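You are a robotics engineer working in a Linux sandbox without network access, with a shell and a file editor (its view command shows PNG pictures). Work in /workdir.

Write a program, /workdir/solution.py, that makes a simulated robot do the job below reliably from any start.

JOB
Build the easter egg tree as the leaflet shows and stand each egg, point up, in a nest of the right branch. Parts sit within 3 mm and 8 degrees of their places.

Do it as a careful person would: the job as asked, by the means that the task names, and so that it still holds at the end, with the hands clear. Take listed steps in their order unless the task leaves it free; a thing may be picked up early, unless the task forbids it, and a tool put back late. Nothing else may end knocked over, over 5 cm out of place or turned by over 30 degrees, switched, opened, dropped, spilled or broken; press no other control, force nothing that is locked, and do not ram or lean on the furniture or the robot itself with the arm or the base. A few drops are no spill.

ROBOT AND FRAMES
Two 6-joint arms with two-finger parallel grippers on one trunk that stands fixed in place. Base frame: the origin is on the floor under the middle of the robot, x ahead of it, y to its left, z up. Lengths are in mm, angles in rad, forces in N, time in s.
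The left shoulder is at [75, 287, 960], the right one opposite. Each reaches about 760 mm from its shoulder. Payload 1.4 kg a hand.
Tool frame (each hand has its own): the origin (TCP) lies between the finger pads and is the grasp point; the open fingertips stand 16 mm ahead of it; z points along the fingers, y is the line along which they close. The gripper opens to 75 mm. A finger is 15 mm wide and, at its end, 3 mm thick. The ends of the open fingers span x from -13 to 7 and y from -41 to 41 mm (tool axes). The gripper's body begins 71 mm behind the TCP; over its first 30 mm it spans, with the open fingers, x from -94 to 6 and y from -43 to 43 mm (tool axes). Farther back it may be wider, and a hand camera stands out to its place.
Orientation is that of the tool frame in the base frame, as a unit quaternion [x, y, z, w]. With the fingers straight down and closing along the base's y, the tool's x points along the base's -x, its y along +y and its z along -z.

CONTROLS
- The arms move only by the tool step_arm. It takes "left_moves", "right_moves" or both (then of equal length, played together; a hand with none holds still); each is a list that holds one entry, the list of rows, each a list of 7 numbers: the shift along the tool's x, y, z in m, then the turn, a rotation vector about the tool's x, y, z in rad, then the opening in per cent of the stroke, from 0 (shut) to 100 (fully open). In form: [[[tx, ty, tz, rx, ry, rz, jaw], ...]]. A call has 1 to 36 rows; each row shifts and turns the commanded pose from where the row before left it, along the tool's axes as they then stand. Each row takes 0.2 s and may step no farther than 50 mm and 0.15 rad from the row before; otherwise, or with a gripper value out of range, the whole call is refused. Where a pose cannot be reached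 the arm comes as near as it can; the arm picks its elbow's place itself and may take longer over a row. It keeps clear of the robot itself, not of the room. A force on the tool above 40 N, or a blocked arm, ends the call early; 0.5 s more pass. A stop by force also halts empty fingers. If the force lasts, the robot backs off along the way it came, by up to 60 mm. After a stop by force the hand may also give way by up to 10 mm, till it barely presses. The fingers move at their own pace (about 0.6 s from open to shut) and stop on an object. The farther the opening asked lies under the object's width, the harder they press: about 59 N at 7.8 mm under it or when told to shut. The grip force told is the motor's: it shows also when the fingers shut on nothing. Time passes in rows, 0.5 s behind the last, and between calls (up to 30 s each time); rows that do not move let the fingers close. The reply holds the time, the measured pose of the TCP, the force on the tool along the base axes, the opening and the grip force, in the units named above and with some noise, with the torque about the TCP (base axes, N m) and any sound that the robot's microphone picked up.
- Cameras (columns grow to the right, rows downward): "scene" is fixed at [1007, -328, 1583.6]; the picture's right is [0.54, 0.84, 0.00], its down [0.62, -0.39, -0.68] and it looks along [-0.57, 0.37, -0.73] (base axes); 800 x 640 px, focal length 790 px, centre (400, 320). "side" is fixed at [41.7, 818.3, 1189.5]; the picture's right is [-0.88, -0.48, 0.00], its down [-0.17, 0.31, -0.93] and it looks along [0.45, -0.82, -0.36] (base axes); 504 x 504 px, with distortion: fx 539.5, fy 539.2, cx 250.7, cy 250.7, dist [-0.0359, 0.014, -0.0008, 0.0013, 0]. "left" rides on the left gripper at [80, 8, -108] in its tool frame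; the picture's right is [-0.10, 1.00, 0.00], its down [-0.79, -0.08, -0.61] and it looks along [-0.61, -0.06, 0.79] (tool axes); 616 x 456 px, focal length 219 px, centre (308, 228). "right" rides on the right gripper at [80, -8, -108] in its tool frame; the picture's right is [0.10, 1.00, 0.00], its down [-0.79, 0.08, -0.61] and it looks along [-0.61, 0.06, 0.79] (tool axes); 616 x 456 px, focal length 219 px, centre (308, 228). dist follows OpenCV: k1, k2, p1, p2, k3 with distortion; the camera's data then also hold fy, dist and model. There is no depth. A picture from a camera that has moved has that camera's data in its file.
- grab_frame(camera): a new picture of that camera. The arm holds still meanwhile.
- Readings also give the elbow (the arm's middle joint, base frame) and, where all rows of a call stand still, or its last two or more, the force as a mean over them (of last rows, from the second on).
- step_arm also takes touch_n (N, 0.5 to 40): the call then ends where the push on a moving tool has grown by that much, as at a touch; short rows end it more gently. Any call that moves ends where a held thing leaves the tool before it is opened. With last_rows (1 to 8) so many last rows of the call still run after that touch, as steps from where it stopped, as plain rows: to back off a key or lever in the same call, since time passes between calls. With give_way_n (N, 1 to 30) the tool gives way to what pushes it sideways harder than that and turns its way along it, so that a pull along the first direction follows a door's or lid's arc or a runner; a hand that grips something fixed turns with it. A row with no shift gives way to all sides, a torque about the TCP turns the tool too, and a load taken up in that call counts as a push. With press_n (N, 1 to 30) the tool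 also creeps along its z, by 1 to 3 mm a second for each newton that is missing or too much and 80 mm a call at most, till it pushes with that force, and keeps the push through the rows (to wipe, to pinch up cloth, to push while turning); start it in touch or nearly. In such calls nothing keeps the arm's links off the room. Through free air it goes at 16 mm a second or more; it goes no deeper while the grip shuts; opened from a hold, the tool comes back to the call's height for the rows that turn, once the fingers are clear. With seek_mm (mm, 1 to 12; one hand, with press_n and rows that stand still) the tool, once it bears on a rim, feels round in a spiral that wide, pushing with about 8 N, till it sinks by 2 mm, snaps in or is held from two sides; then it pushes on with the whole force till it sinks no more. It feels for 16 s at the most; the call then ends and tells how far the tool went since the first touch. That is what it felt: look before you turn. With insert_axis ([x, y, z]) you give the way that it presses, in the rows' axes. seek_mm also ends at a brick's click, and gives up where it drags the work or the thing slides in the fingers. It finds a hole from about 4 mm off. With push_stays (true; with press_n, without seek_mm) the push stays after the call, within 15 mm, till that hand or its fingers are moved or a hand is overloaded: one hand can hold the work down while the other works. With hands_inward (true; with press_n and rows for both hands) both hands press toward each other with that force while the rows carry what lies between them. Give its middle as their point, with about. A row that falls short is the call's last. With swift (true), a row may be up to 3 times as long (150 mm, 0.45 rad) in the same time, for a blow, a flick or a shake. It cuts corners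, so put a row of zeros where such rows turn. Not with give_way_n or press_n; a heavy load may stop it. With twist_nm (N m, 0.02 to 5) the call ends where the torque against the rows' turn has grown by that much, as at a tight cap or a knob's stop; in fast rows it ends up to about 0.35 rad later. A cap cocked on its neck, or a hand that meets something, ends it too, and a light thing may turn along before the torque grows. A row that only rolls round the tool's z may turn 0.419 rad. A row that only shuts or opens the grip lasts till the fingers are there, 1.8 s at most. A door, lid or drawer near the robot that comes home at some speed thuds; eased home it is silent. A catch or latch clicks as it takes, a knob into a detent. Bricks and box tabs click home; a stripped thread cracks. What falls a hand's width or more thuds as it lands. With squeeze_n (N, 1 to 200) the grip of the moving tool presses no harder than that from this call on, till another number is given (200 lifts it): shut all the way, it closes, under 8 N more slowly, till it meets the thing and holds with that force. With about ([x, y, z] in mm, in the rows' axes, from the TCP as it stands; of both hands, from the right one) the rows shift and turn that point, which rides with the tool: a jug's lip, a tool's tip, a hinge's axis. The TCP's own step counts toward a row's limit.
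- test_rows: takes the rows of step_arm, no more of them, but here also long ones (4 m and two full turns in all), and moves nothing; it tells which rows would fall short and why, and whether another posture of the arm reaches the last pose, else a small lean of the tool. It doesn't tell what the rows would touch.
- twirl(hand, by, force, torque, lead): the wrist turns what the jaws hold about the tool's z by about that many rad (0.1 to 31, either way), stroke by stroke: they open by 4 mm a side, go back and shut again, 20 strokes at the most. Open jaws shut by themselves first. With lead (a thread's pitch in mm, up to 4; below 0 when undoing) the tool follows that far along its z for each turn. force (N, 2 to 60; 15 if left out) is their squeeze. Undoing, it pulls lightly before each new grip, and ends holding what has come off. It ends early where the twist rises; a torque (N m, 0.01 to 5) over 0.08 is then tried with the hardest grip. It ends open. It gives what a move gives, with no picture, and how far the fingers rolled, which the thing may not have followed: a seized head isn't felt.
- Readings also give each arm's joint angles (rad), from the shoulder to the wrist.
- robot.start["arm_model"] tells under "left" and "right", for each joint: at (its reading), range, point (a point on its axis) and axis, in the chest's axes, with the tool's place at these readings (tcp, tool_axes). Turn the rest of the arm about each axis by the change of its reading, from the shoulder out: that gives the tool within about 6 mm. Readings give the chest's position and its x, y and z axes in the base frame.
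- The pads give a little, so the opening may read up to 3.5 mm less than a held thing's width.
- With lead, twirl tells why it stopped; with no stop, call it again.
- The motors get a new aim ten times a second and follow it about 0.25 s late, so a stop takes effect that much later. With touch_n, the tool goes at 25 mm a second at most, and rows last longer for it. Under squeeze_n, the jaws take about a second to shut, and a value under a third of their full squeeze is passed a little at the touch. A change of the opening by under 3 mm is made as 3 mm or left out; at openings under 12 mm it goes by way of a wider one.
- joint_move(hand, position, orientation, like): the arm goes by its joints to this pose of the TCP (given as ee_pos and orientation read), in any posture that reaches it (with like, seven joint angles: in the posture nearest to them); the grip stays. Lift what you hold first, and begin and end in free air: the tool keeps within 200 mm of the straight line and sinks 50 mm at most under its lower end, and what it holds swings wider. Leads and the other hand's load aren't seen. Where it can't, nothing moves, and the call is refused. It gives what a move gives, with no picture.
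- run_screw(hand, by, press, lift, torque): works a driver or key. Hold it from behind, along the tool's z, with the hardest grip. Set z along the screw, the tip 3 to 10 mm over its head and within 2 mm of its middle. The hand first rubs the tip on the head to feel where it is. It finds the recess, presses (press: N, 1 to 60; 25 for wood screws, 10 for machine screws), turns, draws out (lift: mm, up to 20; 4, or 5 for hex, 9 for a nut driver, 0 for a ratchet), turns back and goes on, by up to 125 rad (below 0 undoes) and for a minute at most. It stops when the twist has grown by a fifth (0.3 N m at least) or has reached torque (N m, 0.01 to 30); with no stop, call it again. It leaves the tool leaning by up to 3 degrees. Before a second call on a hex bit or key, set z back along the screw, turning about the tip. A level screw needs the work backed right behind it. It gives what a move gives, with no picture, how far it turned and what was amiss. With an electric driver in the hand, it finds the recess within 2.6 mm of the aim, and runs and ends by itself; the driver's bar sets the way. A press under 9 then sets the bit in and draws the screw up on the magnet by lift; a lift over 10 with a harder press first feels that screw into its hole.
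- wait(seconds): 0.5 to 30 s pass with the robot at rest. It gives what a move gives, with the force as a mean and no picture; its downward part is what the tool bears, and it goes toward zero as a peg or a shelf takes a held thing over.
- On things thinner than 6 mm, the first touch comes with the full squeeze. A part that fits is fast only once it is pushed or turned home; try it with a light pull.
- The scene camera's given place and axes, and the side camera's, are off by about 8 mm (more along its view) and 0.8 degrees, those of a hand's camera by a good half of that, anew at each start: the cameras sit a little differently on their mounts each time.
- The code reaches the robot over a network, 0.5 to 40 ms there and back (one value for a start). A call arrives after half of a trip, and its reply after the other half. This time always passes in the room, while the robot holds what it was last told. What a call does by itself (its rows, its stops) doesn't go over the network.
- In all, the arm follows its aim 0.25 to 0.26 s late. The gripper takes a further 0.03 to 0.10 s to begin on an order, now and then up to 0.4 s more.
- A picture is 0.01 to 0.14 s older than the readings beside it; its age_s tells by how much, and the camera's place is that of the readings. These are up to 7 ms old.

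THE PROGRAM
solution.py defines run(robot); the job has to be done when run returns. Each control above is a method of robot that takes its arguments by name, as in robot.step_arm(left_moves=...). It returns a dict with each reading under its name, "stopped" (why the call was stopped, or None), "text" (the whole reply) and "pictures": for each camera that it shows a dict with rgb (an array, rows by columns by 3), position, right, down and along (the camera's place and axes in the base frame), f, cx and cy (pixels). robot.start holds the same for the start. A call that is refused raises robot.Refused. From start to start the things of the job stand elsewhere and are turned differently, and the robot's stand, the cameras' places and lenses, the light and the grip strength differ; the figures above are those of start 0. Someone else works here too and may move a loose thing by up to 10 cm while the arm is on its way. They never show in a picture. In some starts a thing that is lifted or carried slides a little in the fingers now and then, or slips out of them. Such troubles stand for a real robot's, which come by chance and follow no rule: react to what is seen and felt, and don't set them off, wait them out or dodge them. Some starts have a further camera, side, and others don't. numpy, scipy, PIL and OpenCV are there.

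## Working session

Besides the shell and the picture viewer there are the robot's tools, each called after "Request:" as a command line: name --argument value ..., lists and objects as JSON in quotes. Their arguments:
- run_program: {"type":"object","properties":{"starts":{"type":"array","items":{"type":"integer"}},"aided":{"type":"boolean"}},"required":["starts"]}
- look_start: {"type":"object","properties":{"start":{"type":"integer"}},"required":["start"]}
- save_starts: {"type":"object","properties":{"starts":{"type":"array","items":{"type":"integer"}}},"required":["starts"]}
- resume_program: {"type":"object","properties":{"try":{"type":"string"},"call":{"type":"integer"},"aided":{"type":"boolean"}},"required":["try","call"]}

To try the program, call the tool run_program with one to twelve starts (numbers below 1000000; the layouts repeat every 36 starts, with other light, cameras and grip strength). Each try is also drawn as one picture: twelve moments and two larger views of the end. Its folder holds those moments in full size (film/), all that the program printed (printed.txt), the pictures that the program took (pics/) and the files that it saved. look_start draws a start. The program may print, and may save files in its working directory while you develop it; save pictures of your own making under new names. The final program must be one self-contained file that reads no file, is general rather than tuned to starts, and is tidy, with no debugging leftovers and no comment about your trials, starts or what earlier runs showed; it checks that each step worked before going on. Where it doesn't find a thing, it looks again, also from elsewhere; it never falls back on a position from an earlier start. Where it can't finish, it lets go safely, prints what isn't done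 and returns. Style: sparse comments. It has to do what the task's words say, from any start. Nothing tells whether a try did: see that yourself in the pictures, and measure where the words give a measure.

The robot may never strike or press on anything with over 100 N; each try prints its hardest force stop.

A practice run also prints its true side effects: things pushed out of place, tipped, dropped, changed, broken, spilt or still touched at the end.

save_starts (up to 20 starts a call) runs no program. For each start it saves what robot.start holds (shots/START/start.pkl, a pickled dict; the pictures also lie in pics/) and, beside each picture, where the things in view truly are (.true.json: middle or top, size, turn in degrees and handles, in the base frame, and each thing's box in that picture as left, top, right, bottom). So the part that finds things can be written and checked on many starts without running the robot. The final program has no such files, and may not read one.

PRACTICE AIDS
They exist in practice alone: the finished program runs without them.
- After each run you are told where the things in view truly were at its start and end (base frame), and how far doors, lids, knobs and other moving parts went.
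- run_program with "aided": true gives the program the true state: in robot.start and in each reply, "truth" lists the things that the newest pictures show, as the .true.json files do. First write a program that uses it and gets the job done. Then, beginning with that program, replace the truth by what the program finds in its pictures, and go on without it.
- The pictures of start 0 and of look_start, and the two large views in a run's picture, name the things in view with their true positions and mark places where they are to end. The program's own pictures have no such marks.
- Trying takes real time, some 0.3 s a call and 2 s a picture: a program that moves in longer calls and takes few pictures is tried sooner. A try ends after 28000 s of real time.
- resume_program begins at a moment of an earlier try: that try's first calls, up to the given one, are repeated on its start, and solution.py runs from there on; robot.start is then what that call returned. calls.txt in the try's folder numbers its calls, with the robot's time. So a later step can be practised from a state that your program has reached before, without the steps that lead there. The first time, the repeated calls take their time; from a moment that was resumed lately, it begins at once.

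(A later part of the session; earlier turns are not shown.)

View /workdir/dev/m_scene0.png

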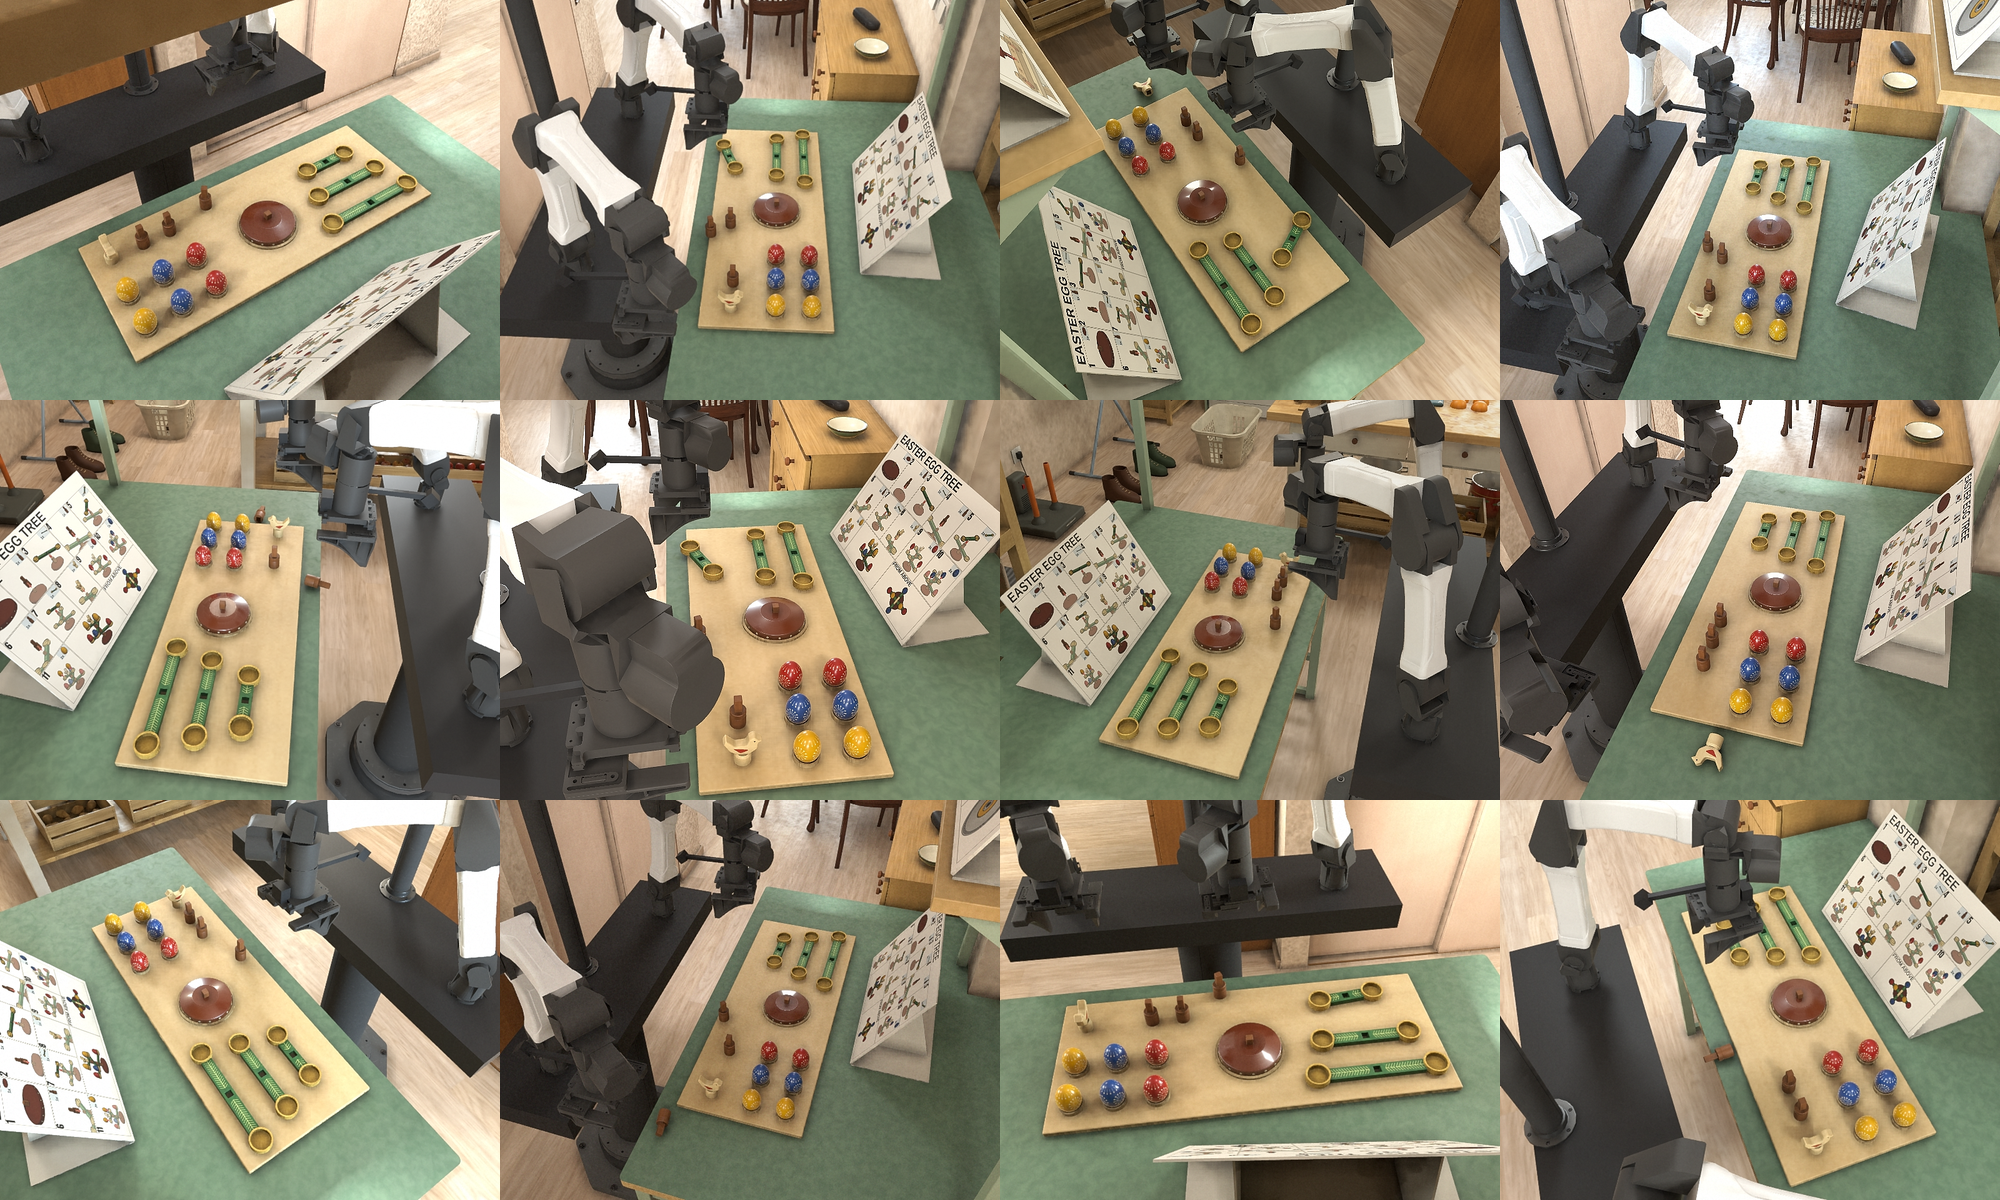

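```bash
cd /workdir; cat > dev/list.py <<'E'
import json,glob,pickle
nom={'blue easter egg':[(20,-250),(100,-250)],'red easter egg':[(20,-175),(100,-175)],'yellow easter egg':[(20,-325),(100,-325)],'egg tree foot':[(20,0)],'long branch':[(100,225)],'middle branch':[(20,225)],'short branch':[(-60,225)],'trunk piece':[(-80,-249),(-80,-187),(-80,-125)],'wooden bird':[(-80,-320)],'pale work board':[(0,0)]}
for s in range(36):
    things={}
    for c in ['scene','left','right','side']:
        try: t=json.load(open(f'shots/{s}/pics/000_{c}.true.json'))['things']
        except: continue
        for o in t: things[(o['name'],tuple(o['centre']))]=o
    b=[o for o in things.values() if o['name']=='pale work board'][0]
    out=[]
    for k in sorted(things):
        o=things[k]; r=(o['centre'][0]-b['centre'][0],o['centre'][1]-b['centre'][1])
        if o['name'] not in nom or min(abs(r[0]-n[0])+abs(r[1]-n[1]) for n in nom[o['name']])>1.5 or o['yaw']!=-90:
            out.append(f"{o['name'][:6]}{[int(v) for v in o['centre']]} rel{[int(v) for v in r]} y{o['yaw']:.0f} t{o['tilt']}")
    print(s,len(things),b['centre'],b['yaw'],' | '.join(out))
E
python3 dev/list.py
python3 - <<'E'
from PIL import Image
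for g in range(1,3):
    pass
a=Image.open('/workdir/shots/5/pics/000_scene.png').crop((560,20,800,360)).resize((960,1360),Image.LANCZOS); a.save('/workdir/dev/leaf.png')
E
```

```text
0 15 [420.0, 60.0, 750.0] -90.0 trunk [317, -25, 783] rel[-103, -85] y142 t0
1 15 [470.0, 10.0, 750.0] -90.0 short [350, 228, 760] rel[-120, 218] y-69 t0 | trunk [324, -83, 783] rel[-146, -93] y-68 t0 | trunk [372, -49, 783] rel[-98, -59] y93 t0
2 15 [420.0, 60.0, 750.0] -90.0 short [320, 274, 760] rel[-100, 214] y29 t0 | trunk [291, 6, 783] rel[-129, -54] y87 t0 | wooden[370, -376, 752] rel[-50, -436] y85 t99
3 15 [470.0, 110.0, 750.0] -90.0 trunk [343, 17, 783] rel[-127, -93] y-84 t0
4 15 [520.0, 60.0, 750.0] -90.0 trunk [327, -74, 754] rel[-193, -134] y73 t90 | trunk [498, -359, 753] rel[-22, -419] y96 t90
5 15 [470.0, 10.0, 750.0] -90.0 short [352, 229, 760] rel[-118, 219] y-65 t0 | trunk [335, -36, 783] rel[-135, -46] y-164 t0 | trunk [339, -84, 783] rel[-131, -94] y-22 t0
6 15 [520.0, 60.0, 750.0] -90.0 trunk [414, -13, 783] rel[-106, -73] y-32 t0
7 15 [470.0, 60.0, 750.0] -90.0 wooden[462, -365, 752] rel[-8, -425] y-93 t99
8 15 [470.0, -40.0, 750.0] -90.0 trunk [349, -109, 783] rel[-121, -69] y-179 t0
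9 15 [470.0, 110.0, 750.0] -90.0 trunk [310, -318, 754] rel[-160, -428] y-170 t90 | trunk [339, 28, 783] rel[-131, -82] y-44 t0
10 15 [420.0, 60.0, 750.0] -90.0 short [330, 274, 760] rel[-90, 214] y-84 t0 | trunk [283, 14, 783] rel[-137, -46] y-159 t0
11 15 [470.0, 160.0, 750.0] -90.0 trunk [281, 94, 754] rel[-189, -66] y-86 t90
12 15 [470.0, 10.0, 750.0] -90.0 trunk [326, -44, 783] rel[-144, -54] y173 t0 | trunk [349, -416, 753] rel[-121, -426] y-5 t93 | trunk [435, -404, 753] rel[-35, -414] y90 t90
13 15 [420.0, 10.0, 750.0] -90.0 trunk [285, -38, 783] rel[-135, -48] y-52 t0 | trunk [359, -421, 753] rel[-61, -431] y-173 t94 | trunk [467, -410, 754] rel[47, -420] y-180 t90
14 15 [520.0, -40.0, 750.0] -90.0 trunk [417, -101, 783] rel[-103, -61] y-25 t0 | trunk [583, -130, 783] rel[63, -90] y161 t0
15 15 [370.0, 160.0, 750.0] -90.0 short [295, 389, 760] rel[-75, 229] y-102 t0 | trunk [242, 76, 783] rel[-128, -84] y77 t0
16 15 [420.0, 110.0, 750.0] -90.0 short [276, 339, 760] rel[-144, 229] y77 t0 | trunk [234, 58, 753] rel[-186, -52] y71 t94 | trunk [308, 17, 783] rel[-112, -93] y-72 t0
17 15 [520.0, 60.0, 750.0] -90.0 trunk [408, -2, 783] rel[-112, -62] y-65 t0
18 15 [520.0, 110.0, 750.0] -90.0 short [416, 326, 760] rel[-104, 216] y-145 t0 | trunk [420, 14, 783] rel[-100, -96] y-14 t0
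19 15 [420.0, -40.0, 750.0] -90.0 trunk [284, -87, 783] rel[-136, -47] y-67 t0
20 15 [520.0, 110.0, 750.0] -90.0 short [431, 333, 760] rel[-89, 223] y133 t0 | trunk [400, 11, 783] rel[-120, -99] y85 t0 | trunk [501, -310, 754] rel[-19, -420] y-177 t90
21 15 [420.0, 160.0, 750.0] -90.0 trunk [298, -262, 753] rel[-122, -422] y-88 t90
22 15 [470.0, 60.0, 750.0] -90.0 short [387, 286, 760] rel[-83, 226] y116 t0 | trunk [349, 3, 783] rel[-121, -57] y-67 t0
23 15 [470.0, 10.0, 750.0] -90.0 short [385, 224, 760] rel[-85, 214] y102 t0 | trunk [347, -82, 783] rel[-123, -92] y-10 t0 | trunk [474, -421, 753] rel[4, -431] y171 t94
24 15 [470.0, 10.0, 750.0] -90.0 trunk [308, -412, 753] rel[-162, -422] y-172 t90 | trunk [358, -42, 783] rel[-112, -52] y95 t0
25 15 [520.0, 60.0, 750.0] -90.0 trunk [403, -3, 783] rel[-117, -63] y120 t0
26 15 [370.0, 60.0, 750.0] -90.0 trunk [273, -4, 783] rel[-97, -64] y-176 t0
27 16 [370.0, 160.0, 750.0] -90.0 egg tr[670, 209, 873] rel[300, 49] y-86 t0 | short [246, 374, 760] rel[-124, 214] y-147 t0 | trunk [231, 108, 783] rel[-139, -52] y-71 t0 | trunk [257, -258, 753] rel[-113, -418] y-82 t90 | trunk [331, -261, 753] rel[-39, -421] y-174 t90
28 15 [370.0, 110.0, 750.0] -90.0 trunk [225, 27, 783] rel[-145, -83] y-60 t0
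29 15 [470.0, -40.0, 750.0] -90.0 short [376, 188, 760] rel[-94, 228] y130 t0 | trunk [359, -133, 783] rel[-111, -93] y-71 t0 | trunk [539, -135, 783] rel[69, -95] y-134 t0
30 15 [520.0, 60.0, 750.0] -90.0 short [419, 284, 760] rel[-101, 224] y154 t0 | trunk [423, -351, 753] rel[-97, -411] y90 t90 | wooden[385, -11, 782] rel[-135, -71] y-68 t0
31 15 [470.0, -40.0, 750.0] -90.0 trunk [321, -471, 753] rel[-149, -431] y12 t94 | trunk [373, -89, 783] rel[-97, -49] y-52 t0
32 15 [420.0, 160.0, 750.0] -90.0 trunk [294, 81, 783] rel[-126, -79] y155 t0
33 15 [470.0, -40.0, 750.0] -90.0 trunk [357, -468, 754] rel[-113, -428] y-5 t90 | trunk [371, -117, 783] rel[-99, -77] y9 t0
34 16 [370.0, 160.0, 750.0] -90.0 egg tr[690, 198, 873] rel[320, 38] y-94 t0 | trunk [263, 115, 783] rel[-107, -45] y-164 t0
35 15 [370.0, 10.0, 750.0] -90.0 trunk [257, -70, 783] rel[-113, -80] y57 t0 | trunk [411, -406, 754] rel[41, -416] y-7 t90
```

View /workdir/dev/m_scene1.png

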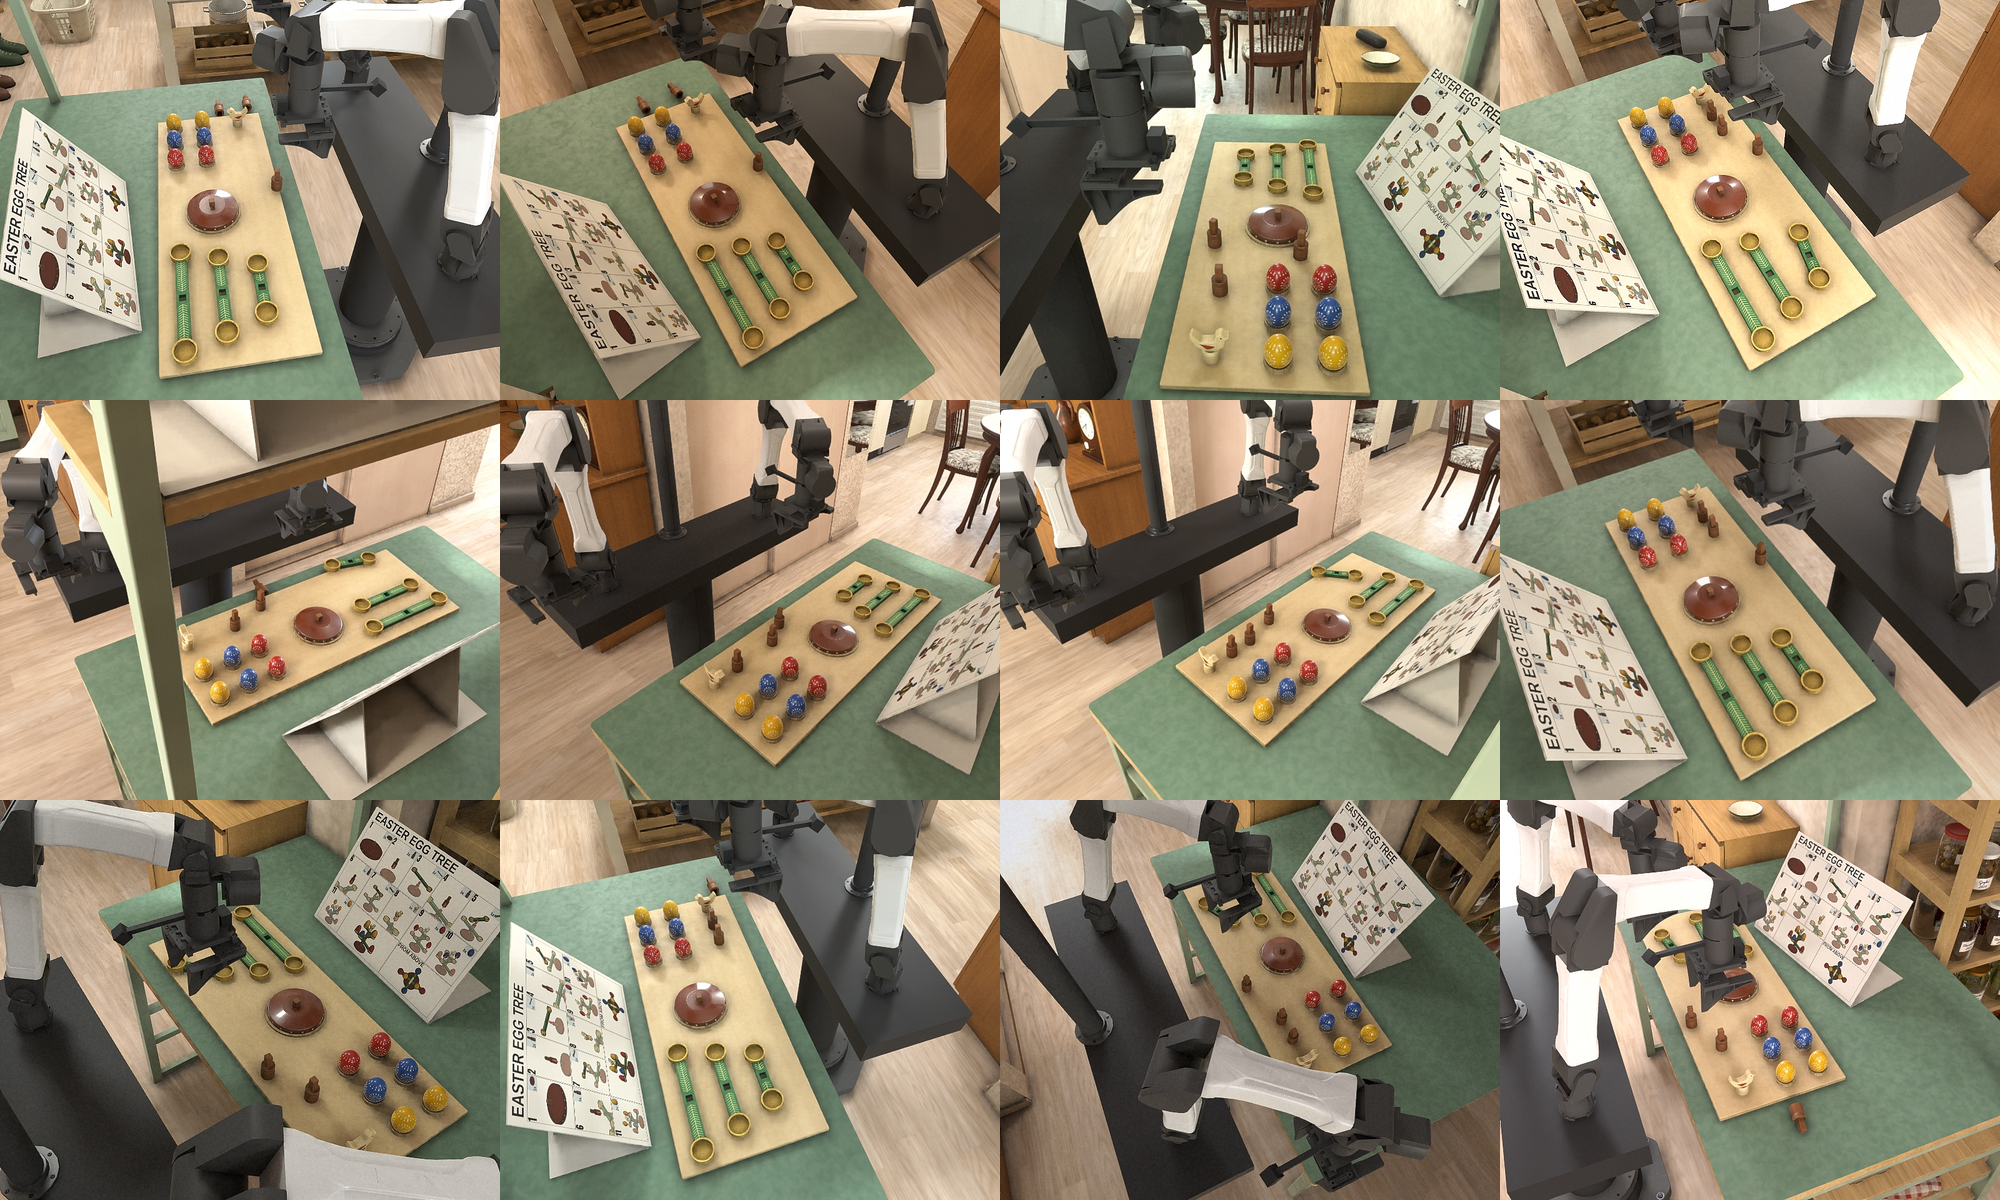

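View /workdir/dev/m_scene2.png

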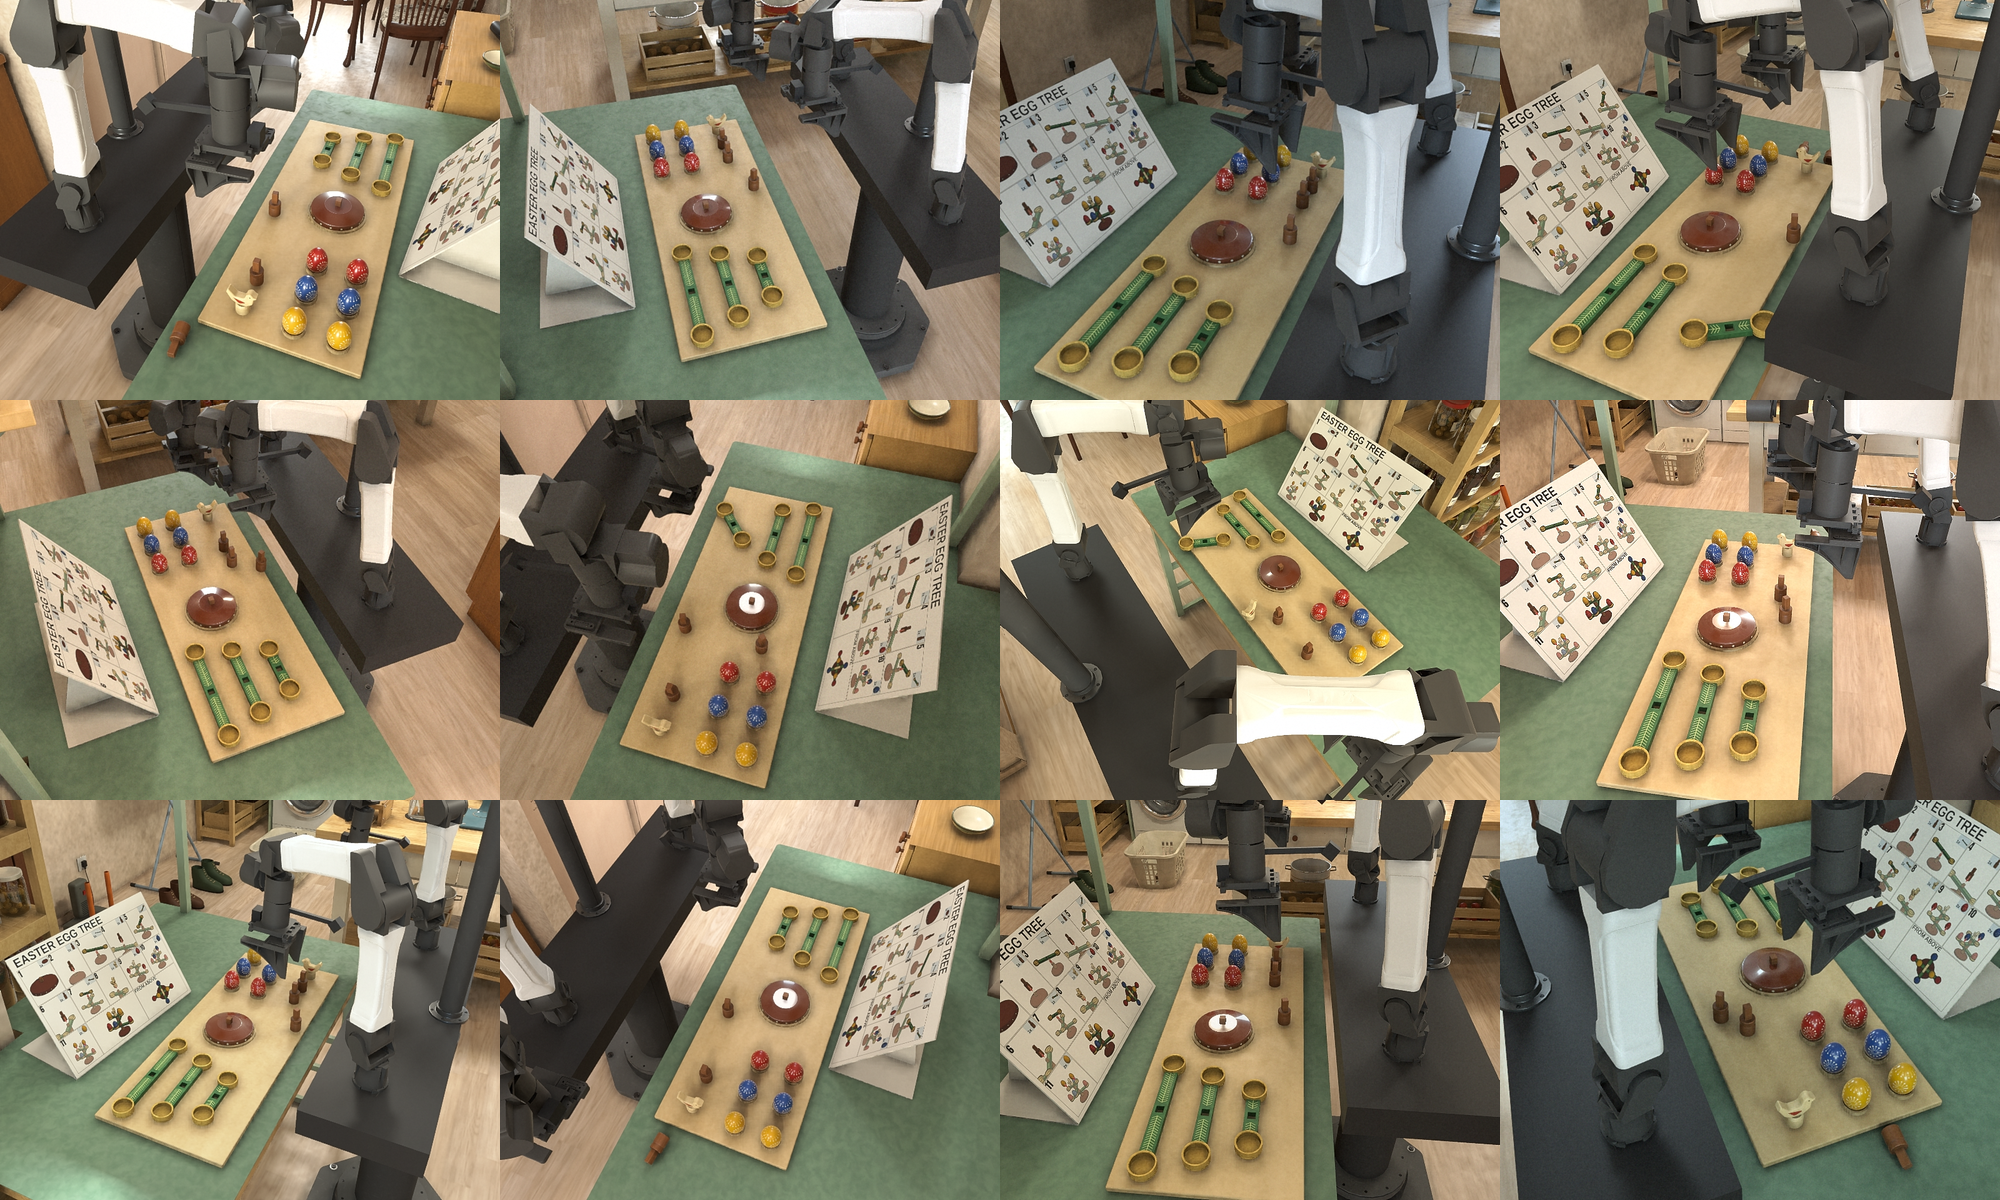

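```bash
cd /workdir; python3 - <<'E'
import json,numpy as np
for s in (27,34):
  for c in ['scene','left','right','side']:
    t=json.load(open(f'shots/{s}/pics/000_{c}.true.json'))['things']
    for o in t:
        if 'leaf' in o['name'] or (o['name'].startswith('egg tr') and o['centre'][2]>800): print(s,c,o)
from PIL import Image
a=Image.open('/workdir/shots/0/pics/000_side.png').resize((1512,1512),Image.LANCZOS); a.save('/workdir/dev/a.png')
for s in range(36):
    import pickle
    d=pickle.load(open(f'shots/{s}/start.pkl','rb'))
    p=d['pictures']
    print(s,[(c,p[c]['rgb'].shape[:2],round(p[c]['f']),'dist' in p[c]) for c in p],p['side']['position'] if 'side' in p else None)
E
```

```text
27 scene {'name': 'egg tree leaflet', 'centre': [670.0, 209.0, 873.0], 'size': [420.0, 193.0, 265.0], 'yaw': -86.0, 'tilt': 0, 'foot_top_z': [740.0, 1005.0], 'box': [0, 103, 270, 473]}
27 left {'name': 'egg tree leaflet', 'centre': [670.0, 209.0, 873.0], 'size': [420.0, 193.0, 265.0], 'yaw': -86.0, 'tilt': 0, 'foot_top_z': [740.0, 1005.0], 'box': [216, 228, 473, 413]}
27 right {'name': 'egg tree leaflet', 'centre': [670.0, 209.0, 873.0], 'size': [420.0, 193.0, 265.0], 'yaw': -86.0, 'tilt': 0, 'foot_top_z': [740.0, 1005.0], 'box': [330, 273, 595, 456]}
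27 side {'name': 'egg tree leaflet', 'centre': [670.0, 209.0, 873.0], 'size': [420.0, 193.0, 265.0], 'yaw': -86.0, 'tilt': 0, 'foot_top_z': [740.0, 1005.0], 'box': [397, 163, 509, 400]}
34 scene {'name': 'egg tree leaflet', 'centre': [690.0, 198.0, 873.0], 'size': [420.0, 193.0, 265.0], 'yaw': -94.0, 'tilt': 0, 'foot_top_z': [740.0, 1005.0], 'box': [0, 130, 249, 521]}
34 left {'name': 'egg tree leaflet', 'centre': [690.0, 198.0, 873.0], 'size': [420.0, 193.0, 265.0], 'yaw': -94.0, 'tilt': 0, 'foot_top_z': [740.0, 1005.0], 'box': [206, 263, 383, 422]}
34 right {'name': 'egg tree leaflet', 'centre': [690.0, 198.0, 873.0], 'size': [420.0, 193.0, 265.0], 'yaw': -94.0, 'tilt': 0, 'foot_top_z': [740.0, 1005.0], 'box': [453, 272, 616, 443]}
34 side {'name': 'egg tree leaflet', 'centre': [690.0, 198.0, 873.0], 'size': [420.0, 193.0, 265.0], 'yaw': -94.0, 'tilt': 0, 'foot_top_z': [740.0, 1005.0], 'box': [53, 147, 199, 308]}
0 [('scene', (640, 800), 790, False), ('right', (456, 616), 219, False), ('left', (456, 616), 219, False), ('side', (504, 504), 540, True)] [  41.7  818.3 1189.5]
1 [('scene', (640, 800), 879, False), ('right', (456, 616), 219, False), ('left', (456, 616), 219, False), ('side', (504, 504), 580, True)] [ 147.5  794.1 1222.5]
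2 [('scene', (640, 800), 879, False), ('right', (456, 616), 219, False), ('left', (456, 616), 219, False), ('side', (504, 504), 401, True)] [ 220.6  870.1 1246.2]
3 [('scene', (640, 800), 879, False), ('right', (456, 616), 219, False), ('left', (456, 616), 219, False), ('side', (504, 504), 470, True)] [ 106.7  861.8 1182.6]
4 [('scene', (640, 800), 715, False), ('right', (456, 616), 219, False), ('left', (456, 616), 219, False), ('side', (504, 504), 643, True)] [ -39.9 1530.4 1427. ]
5 [('scene', (640, 800), 879, False), ('right', (456, 616), 219, False), ('left', (456, 616), 219, False), ('side', (504, 504), 431, True)] [ -28.3  749.8 1131.6]
6 [('scene', (640, 800), 879, False), ('right', (456, 616), 219, False), ('left', (456, 616), 219, False), ('side', (504, 504), 643, True)] [-301.8 1885.3 1745.5]
7 [('scene', (640, 800), 738, False), ('right', (456, 616), 219, False), ('left', (456, 616), 219, False), ('side', (504, 504), 643, True)] [ 182.5 1171.6 1340.1]
8 [('scene', (640, 800), 698, False), ('right', (456, 616), 219, False), ('left', (456, 616), 219, False), ('side', (504, 504), 643, True)] [ 249.1 1091.  1336.7]
9 [('scene', (640, 800), 879, False), ('right', (456, 616), 219, False), ('left', (456, 616), 219, False), ('side', (504, 504), 471, True)] [ 299.3  937.  1198.6]
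10 [('scene', (640, 800), 794, False), ('right', (456, 616), 219, False), ('left', (456, 616), 219, False), ('side', (504, 504), 643, True)] [  12.4 -705.8 1117.7]
11 [('scene', (640, 800), 879, False), ('right', (456, 616), 219, False), ('left', (456, 616), 219, False), ('side', (504, 504), 538, True)] [  63.5  957.7 1151.6]
12 [('scene', (640, 800), 680, False), ('right', (456, 616), 219, False), ('left', (456, 616), 219, False), ('side', (504, 504), 441, True)] [ -94.6  682.1 1265.1]
13 [('scene', (640, 800), 645, False), ('right', (456, 616), 219, False), ('left', (456, 616), 219, False), ('side', (504, 504), 525, True)] [  38.  -900.5 1073. ]
14 [('scene', (640, 800), 748, False), ('right', (456, 616), 219, False), ('left', (456, 616), 219, False), ('side', (504, 504), 514, True)] [  89.5  704.  1122.1]
15 [('scene', (640, 800), 668, False), ('right', (456, 616), 219, False), ('left', (456, 616), 219, False), ('side', (504, 504), 643, True)] [ -94.4 1214.5 1407.9]
16 [('scene', (640, 800), 879, False), ('right', (456, 616), 219, False), ('left', (456, 616), 219, False), ('side', (504, 504), 560, True)] [  -6.2 -892.2 1090.2]
17 [('scene', (640, 800), 657, False), ('right', (456, 616), 219, False), ('left', (456, 616), 219, False), ('side', (504, 504), 643, True)] [ -67.  -803.5 1090.6]
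18 [('scene', (640, 800), 650, False), ('right', (456, 616), 219, False), ('left', (456, 616), 219, False), ('side', (504, 504), 487, True)] [ 239.8  889.8 1270.6]
19 [('scene', (640, 800), 687, False), ('right', (456, 616), 219, False), ('left', (456, 616), 219, False), ('side', (504, 504), 643, True)] [ -56.2 1106.3 1180.9]
20 [('scene', (640, 800), 879, False), ('right', (456, 616), 219, False), ('left', (456, 616), 219, False), ('side', (504, 504), 447, True)] [  26.8  848.3 1097.6]
21 [('scene', (640, 800), 670, False), ('right', (456, 616), 219, False), ('left', (456, 616), 219, False), ('side', (504, 504), 582, True)] [  68.  -730.1 1215.6]
22 [('scene', (640, 800), 645, False), ('right', (456, 616), 219, False), ('left', (456, 616), 219, False), ('side', (504, 504), 556, True)] [  77.1  820.4 1275.9]
23 [('scene', (640, 800), 879, False), ('right', (456, 616), 219, False), ('left', (456, 616), 219, False), ('side', (504, 504), 643, True)] [ -229.6 -1087.9  1251.7]
24 [('scene', (640, 800), 731, False), ('right', (456, 616), 219, False), ('left', (456, 616), 219, False), ('side', (504, 504), 565, True)] [  62.4  789.4 1195.6]
25 [('scene', (640, 800), 879, False), ('right', (456, 616), 219, False), ('left', (456, 616), 219, False), ('side', (504, 504), 450, True)] [  70.2  850.1 1061.6]
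26 [('scene', (640, 800), 818, False), ('right', (456, 616), 219, False), ('left', (456, 616), 219, False), ('side', (504, 504), 643, True)] [  -53.4 -1039.6  1284.2]
27 [('scene', (640, 800), 797, False), ('right', (456, 616), 219, False), ('left', (456, 616), 219, False), ('side', (504, 504), 561, True)] [ 687.2 -660.  1243.8]
28 [('scene', (640, 800), 879, False), ('right', (456, 616), 219, False), ('left', (456, 616), 219, False), ('side', (504, 504), 470, True)] [ -20.7  901.8 1082.6]
29 [('scene', (640, 800), 677, False), ('right', (456, 616), 219, False), ('left', (456, 616), 219, False), ('side', (504, 504), 618, True)] [-419.7 -805.1 1428.9]
30 [('scene', (640, 800), 616, False), ('right', (456, 616), 219, False), ('left', (456, 616), 219, False), ('side', (504, 504), 453, True)] [ 224.4  872.7 1110.9]
31 [('scene', (640, 800), 737, False), ('right', (456, 616), 219, False), ('left', (456, 616), 219, False), ('side', (504, 504), 643, True)] [ -268.6 -1072.5  1264.7]
32 [('scene', (640, 800), 879, False), ('right', (456, 616), 219, False), ('left', (456, 616), 219, False), ('side', (504, 504), 643, True)] [-340.8 1573.5 1331.9]
33 [('scene', (640, 800), 704, False), ('right', (456, 616), 219, False), ('left', (456, 616), 219, False), ('side', (504, 504), 519, True)] [ 233.8  774.6 1232.5]
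34 [('scene', (640, 800), 741, False), ('right', (456, 616), 219, False), ('left', (456, 616), 219, False), ('side', (504, 504), 643, True)] [-206.8 1538.  1632.2]
35 [('scene', (640, 800), 879, False), ('right', (456, 616), 219, False), ('left', (456, 616), 219, False), ('side', (504, 504), 643, True)] [  -24.2 -1531.9  1545.5]
```

View /workdir/dev/a.png

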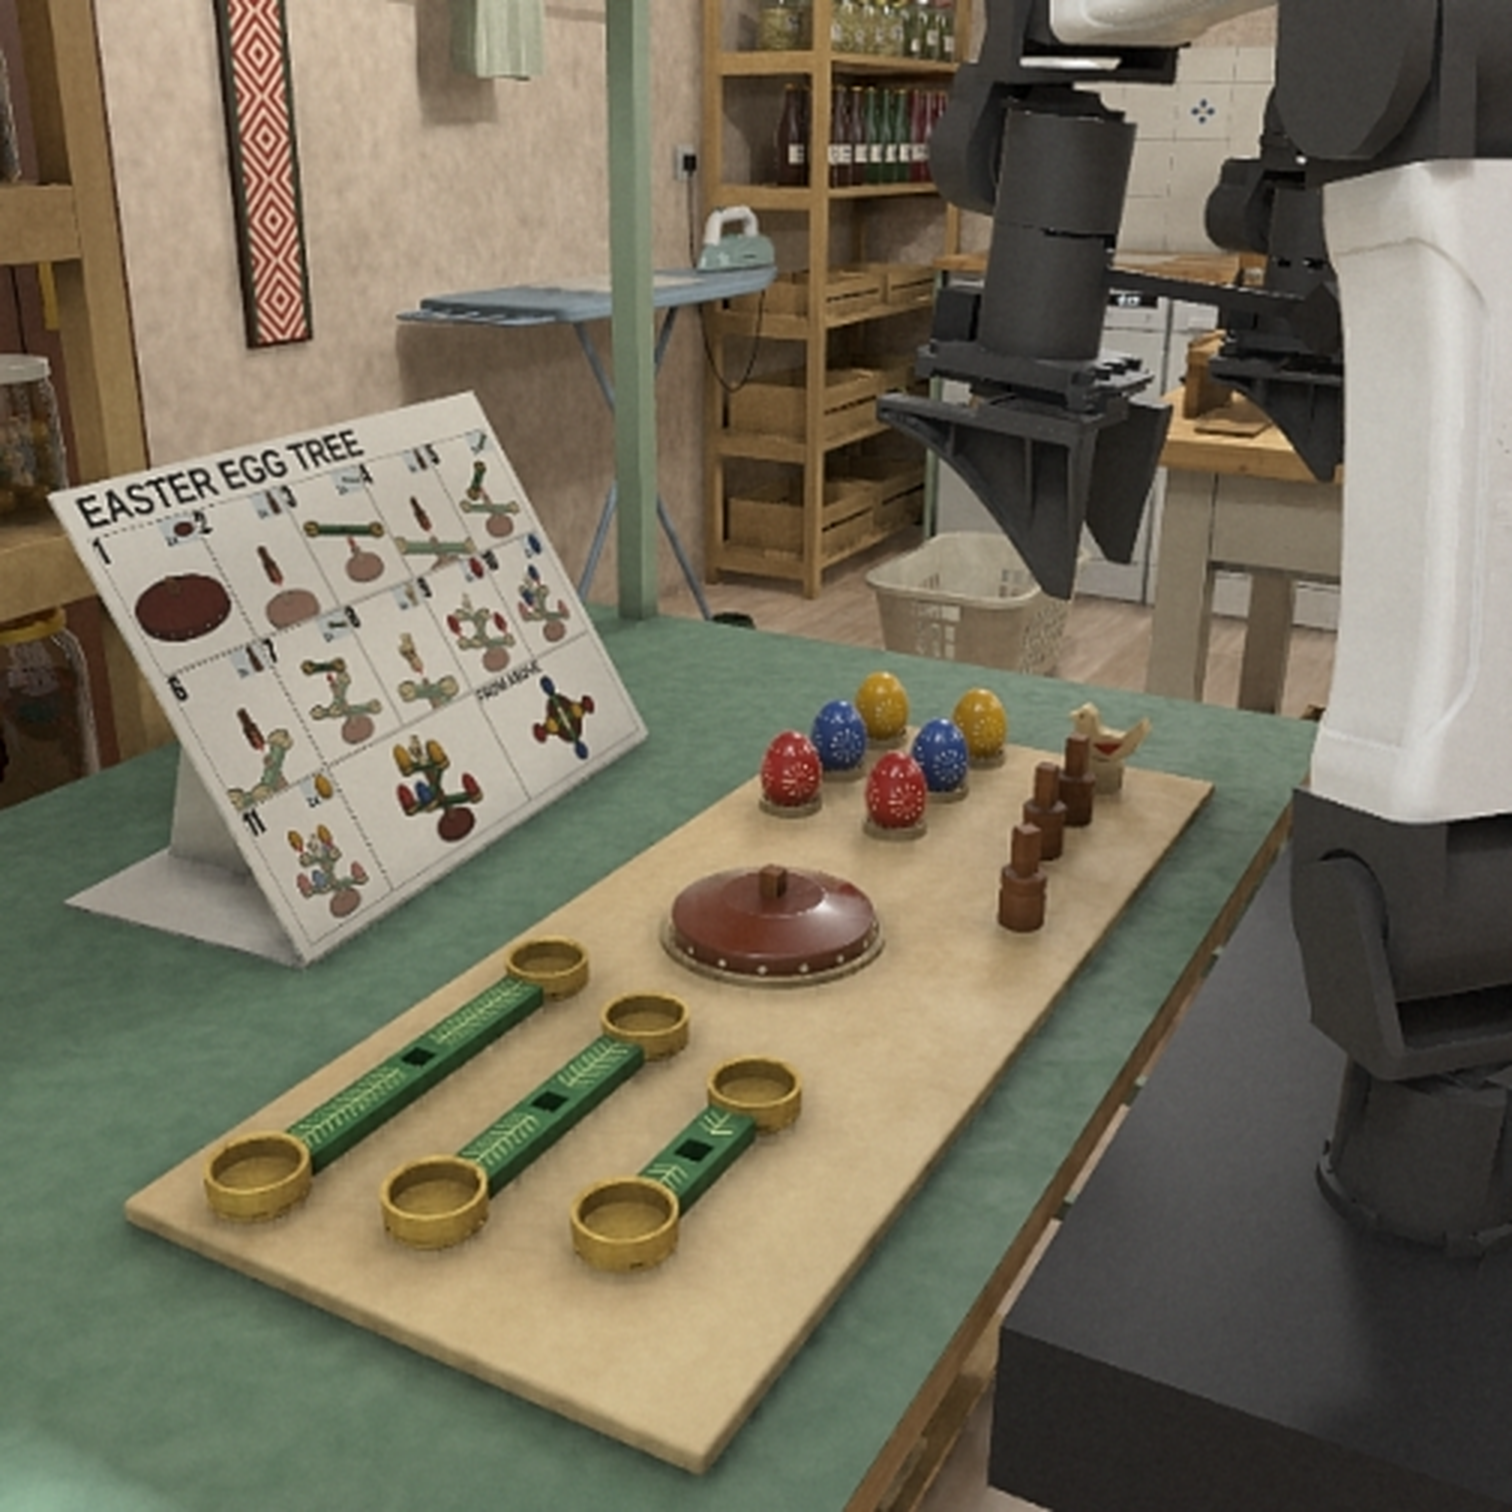

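```bash
cd /workdir; cat > dev/base0.py <<'E'
import numpy as np, pickle, time
from scipy.spatial.transform import Rotation as Rot
DOWN=np.diag([-1.,1,-1])
def Rz(a): return Rot.from_euler('z',a,degrees=True).as_matrix()
def Ry(a): return Rot.from_euler('y',a,degrees=True).as_matrix()
def Rx(a): return Rot.from_euler('x',a,degrees=True).as_matrix()
LOG=[]
def keep(tag,r,**kw):
    d={k:v for k,v in r.items() if k!='pictures'}
    d['pictures']={c:{k:v for k,v in p.items()} for c,p in r.get('pictures',{}).items()}
    d['tag']=tag; d.update(kw); LOG.append(d)
def dump():
    pickle.dump(LOG,open('log.pkl','wb'))
class Arm:
    def __init__(s,robot,name):
        s.robot,s.name=robot,name; s.read(robot.start); s.p,s.R=s.mp.copy(),s.mR.copy(); s.jaw=100
    def read(s,r):
        s.r=r; s.mp=np.array(r[s.name+'_ee_pos']); s.mR=Rot.from_quat(r[s.name+'_orientation']).as_matrix()
        s.F=np.array(r[s.name+'_contact_force'])
    def go(s,p=None,R=None,jaw=None,step=30,turn=0.12,hold=0,tag='',**kw):
        p=s.p if p is None else np.array(p,float); R=s.R if R is None else R
        if jaw is not None: s.jaw=jaw
        rv=Rot.from_matrix(s.R.T@R).as_rotvec()
        n=int(max(1,np.ceil(np.linalg.norm(p-s.p)/step),np.ceil(np.linalg.norm(rv)/turn)))
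        rows=[];Rc=s.R.copy()
        for i in range(n):
            rows.append([*map(float,Rc.T@(p-s.p)/n/1000),*map(float,rv/n),s.jaw]); Rc=Rc@Rot.from_rotvec(rv/n).as_matrix()
        rows+=[[0,0,0,0,0,0,s.jaw]]*hold
        t=time.time()
        for i in range(0,len(rows),36):
            r=s.robot.step_arm(**{s.name+'_moves':[rows[i:i+36]]},**kw)
        s.p,s.R=p.copy(),R.copy(); s.read(r); keep(tag,r,cp=p.copy(),cR=R.copy(),hand=s.name)
        print(tag,'t',r['time'],'real %.1f'%(time.time()-t),'cmd',p.round(1),'err',(s.mp-p).round(1),np.degrees(Rot.from_matrix(s.mR@R.T).as_rotvec()).round(2),'F',s.F,'w',r[s.name+'_grip_width'],r['stopped'],list(r.get('pictures',{})))
        return r
    def look(s,tag='',cam=None):
        t=time.time(); r=s.robot.grab_frame(camera=cam or s.name); keep(tag,r,hand=s.name); print('look',tag,'real %.1f'%(time.time()-t),r.get('time')); return r
E
cat dev/base0.py > solution.py; cat >> solution.py <<'E'
def run(robot):
    keep('start',robot.start)
    L=Arm(robot,'left'); Rr=Arm(robot,'right')
    r=L.go(L.p,tag='still'); print(r['text']); print(r.keys())
    L.go(L.p,tag='still'); L.go(L.p,tag='still')
    L.go([400,200,1000],DOWN,tag='a')
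    L.go(L.p,tag='still'); L.go(L.p,tag='still')
    r=L.look('a'); print(r['text']); print(r.keys())
    for y in (220,110,0):
        L.go([650,y,975],Ry(-50)@DOWN,tag='leaf'); L.look('leaf')
    for y in (0,110,220):
        L.go([620,y,905],Ry(-50)@DOWN,tag='leaf'); L.look('leaf')
    L.go([450,100,950],DOWN,tag='b')
    L.go([450,60,840],DOWN,tag='foot'); L.look('foot')
    L.go([450,60,900],DOWN,tag='foot')
    L.go([440,285,900],Rz(90)@DOWN,tag='br'); L.look('br')
    L.go([440,285,810],Rz(90)@DOWN,tag='br'); L.look('br')
    L.go([440,285,900],Rz(90)@DOWN,tag='br')
    L.go([440,285,830],DOWN,tag='br'); L.look('br')
    Rr.go([340,-190,950],DOWN,tag='tr'); Rr.look('tr')
    Rr.go([340,-190,860],DOWN,tag='tr'); Rr.look('tr')
    Rr.go([340,-260,860],DOWN,tag='bird'); Rr.look('bird')
    Rr.go([340,-280,860],Rz(80)@DOWN,tag='bird'); Rr.look('bird')
    Rr.go([340,-330,860],Rz(90)@Ry(-25)@DOWN,tag='bird'); Rr.look('bird')
    Rr.go([440,-190,900],DOWN,tag='egg')
    Rr.go([440,-190,850],DOWN,tag='egg'); Rr.look('egg')
    Rr.look('scene','scene')
    r=robot.test_rows(right_moves=[[[0,0,-0.2,0,0,0,100],[-0.3,0,0,0,0,0,100],[0,0,0,0,0,3.0,100]]]); print(r)
    dump()
E
```

```text
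(no output)
```

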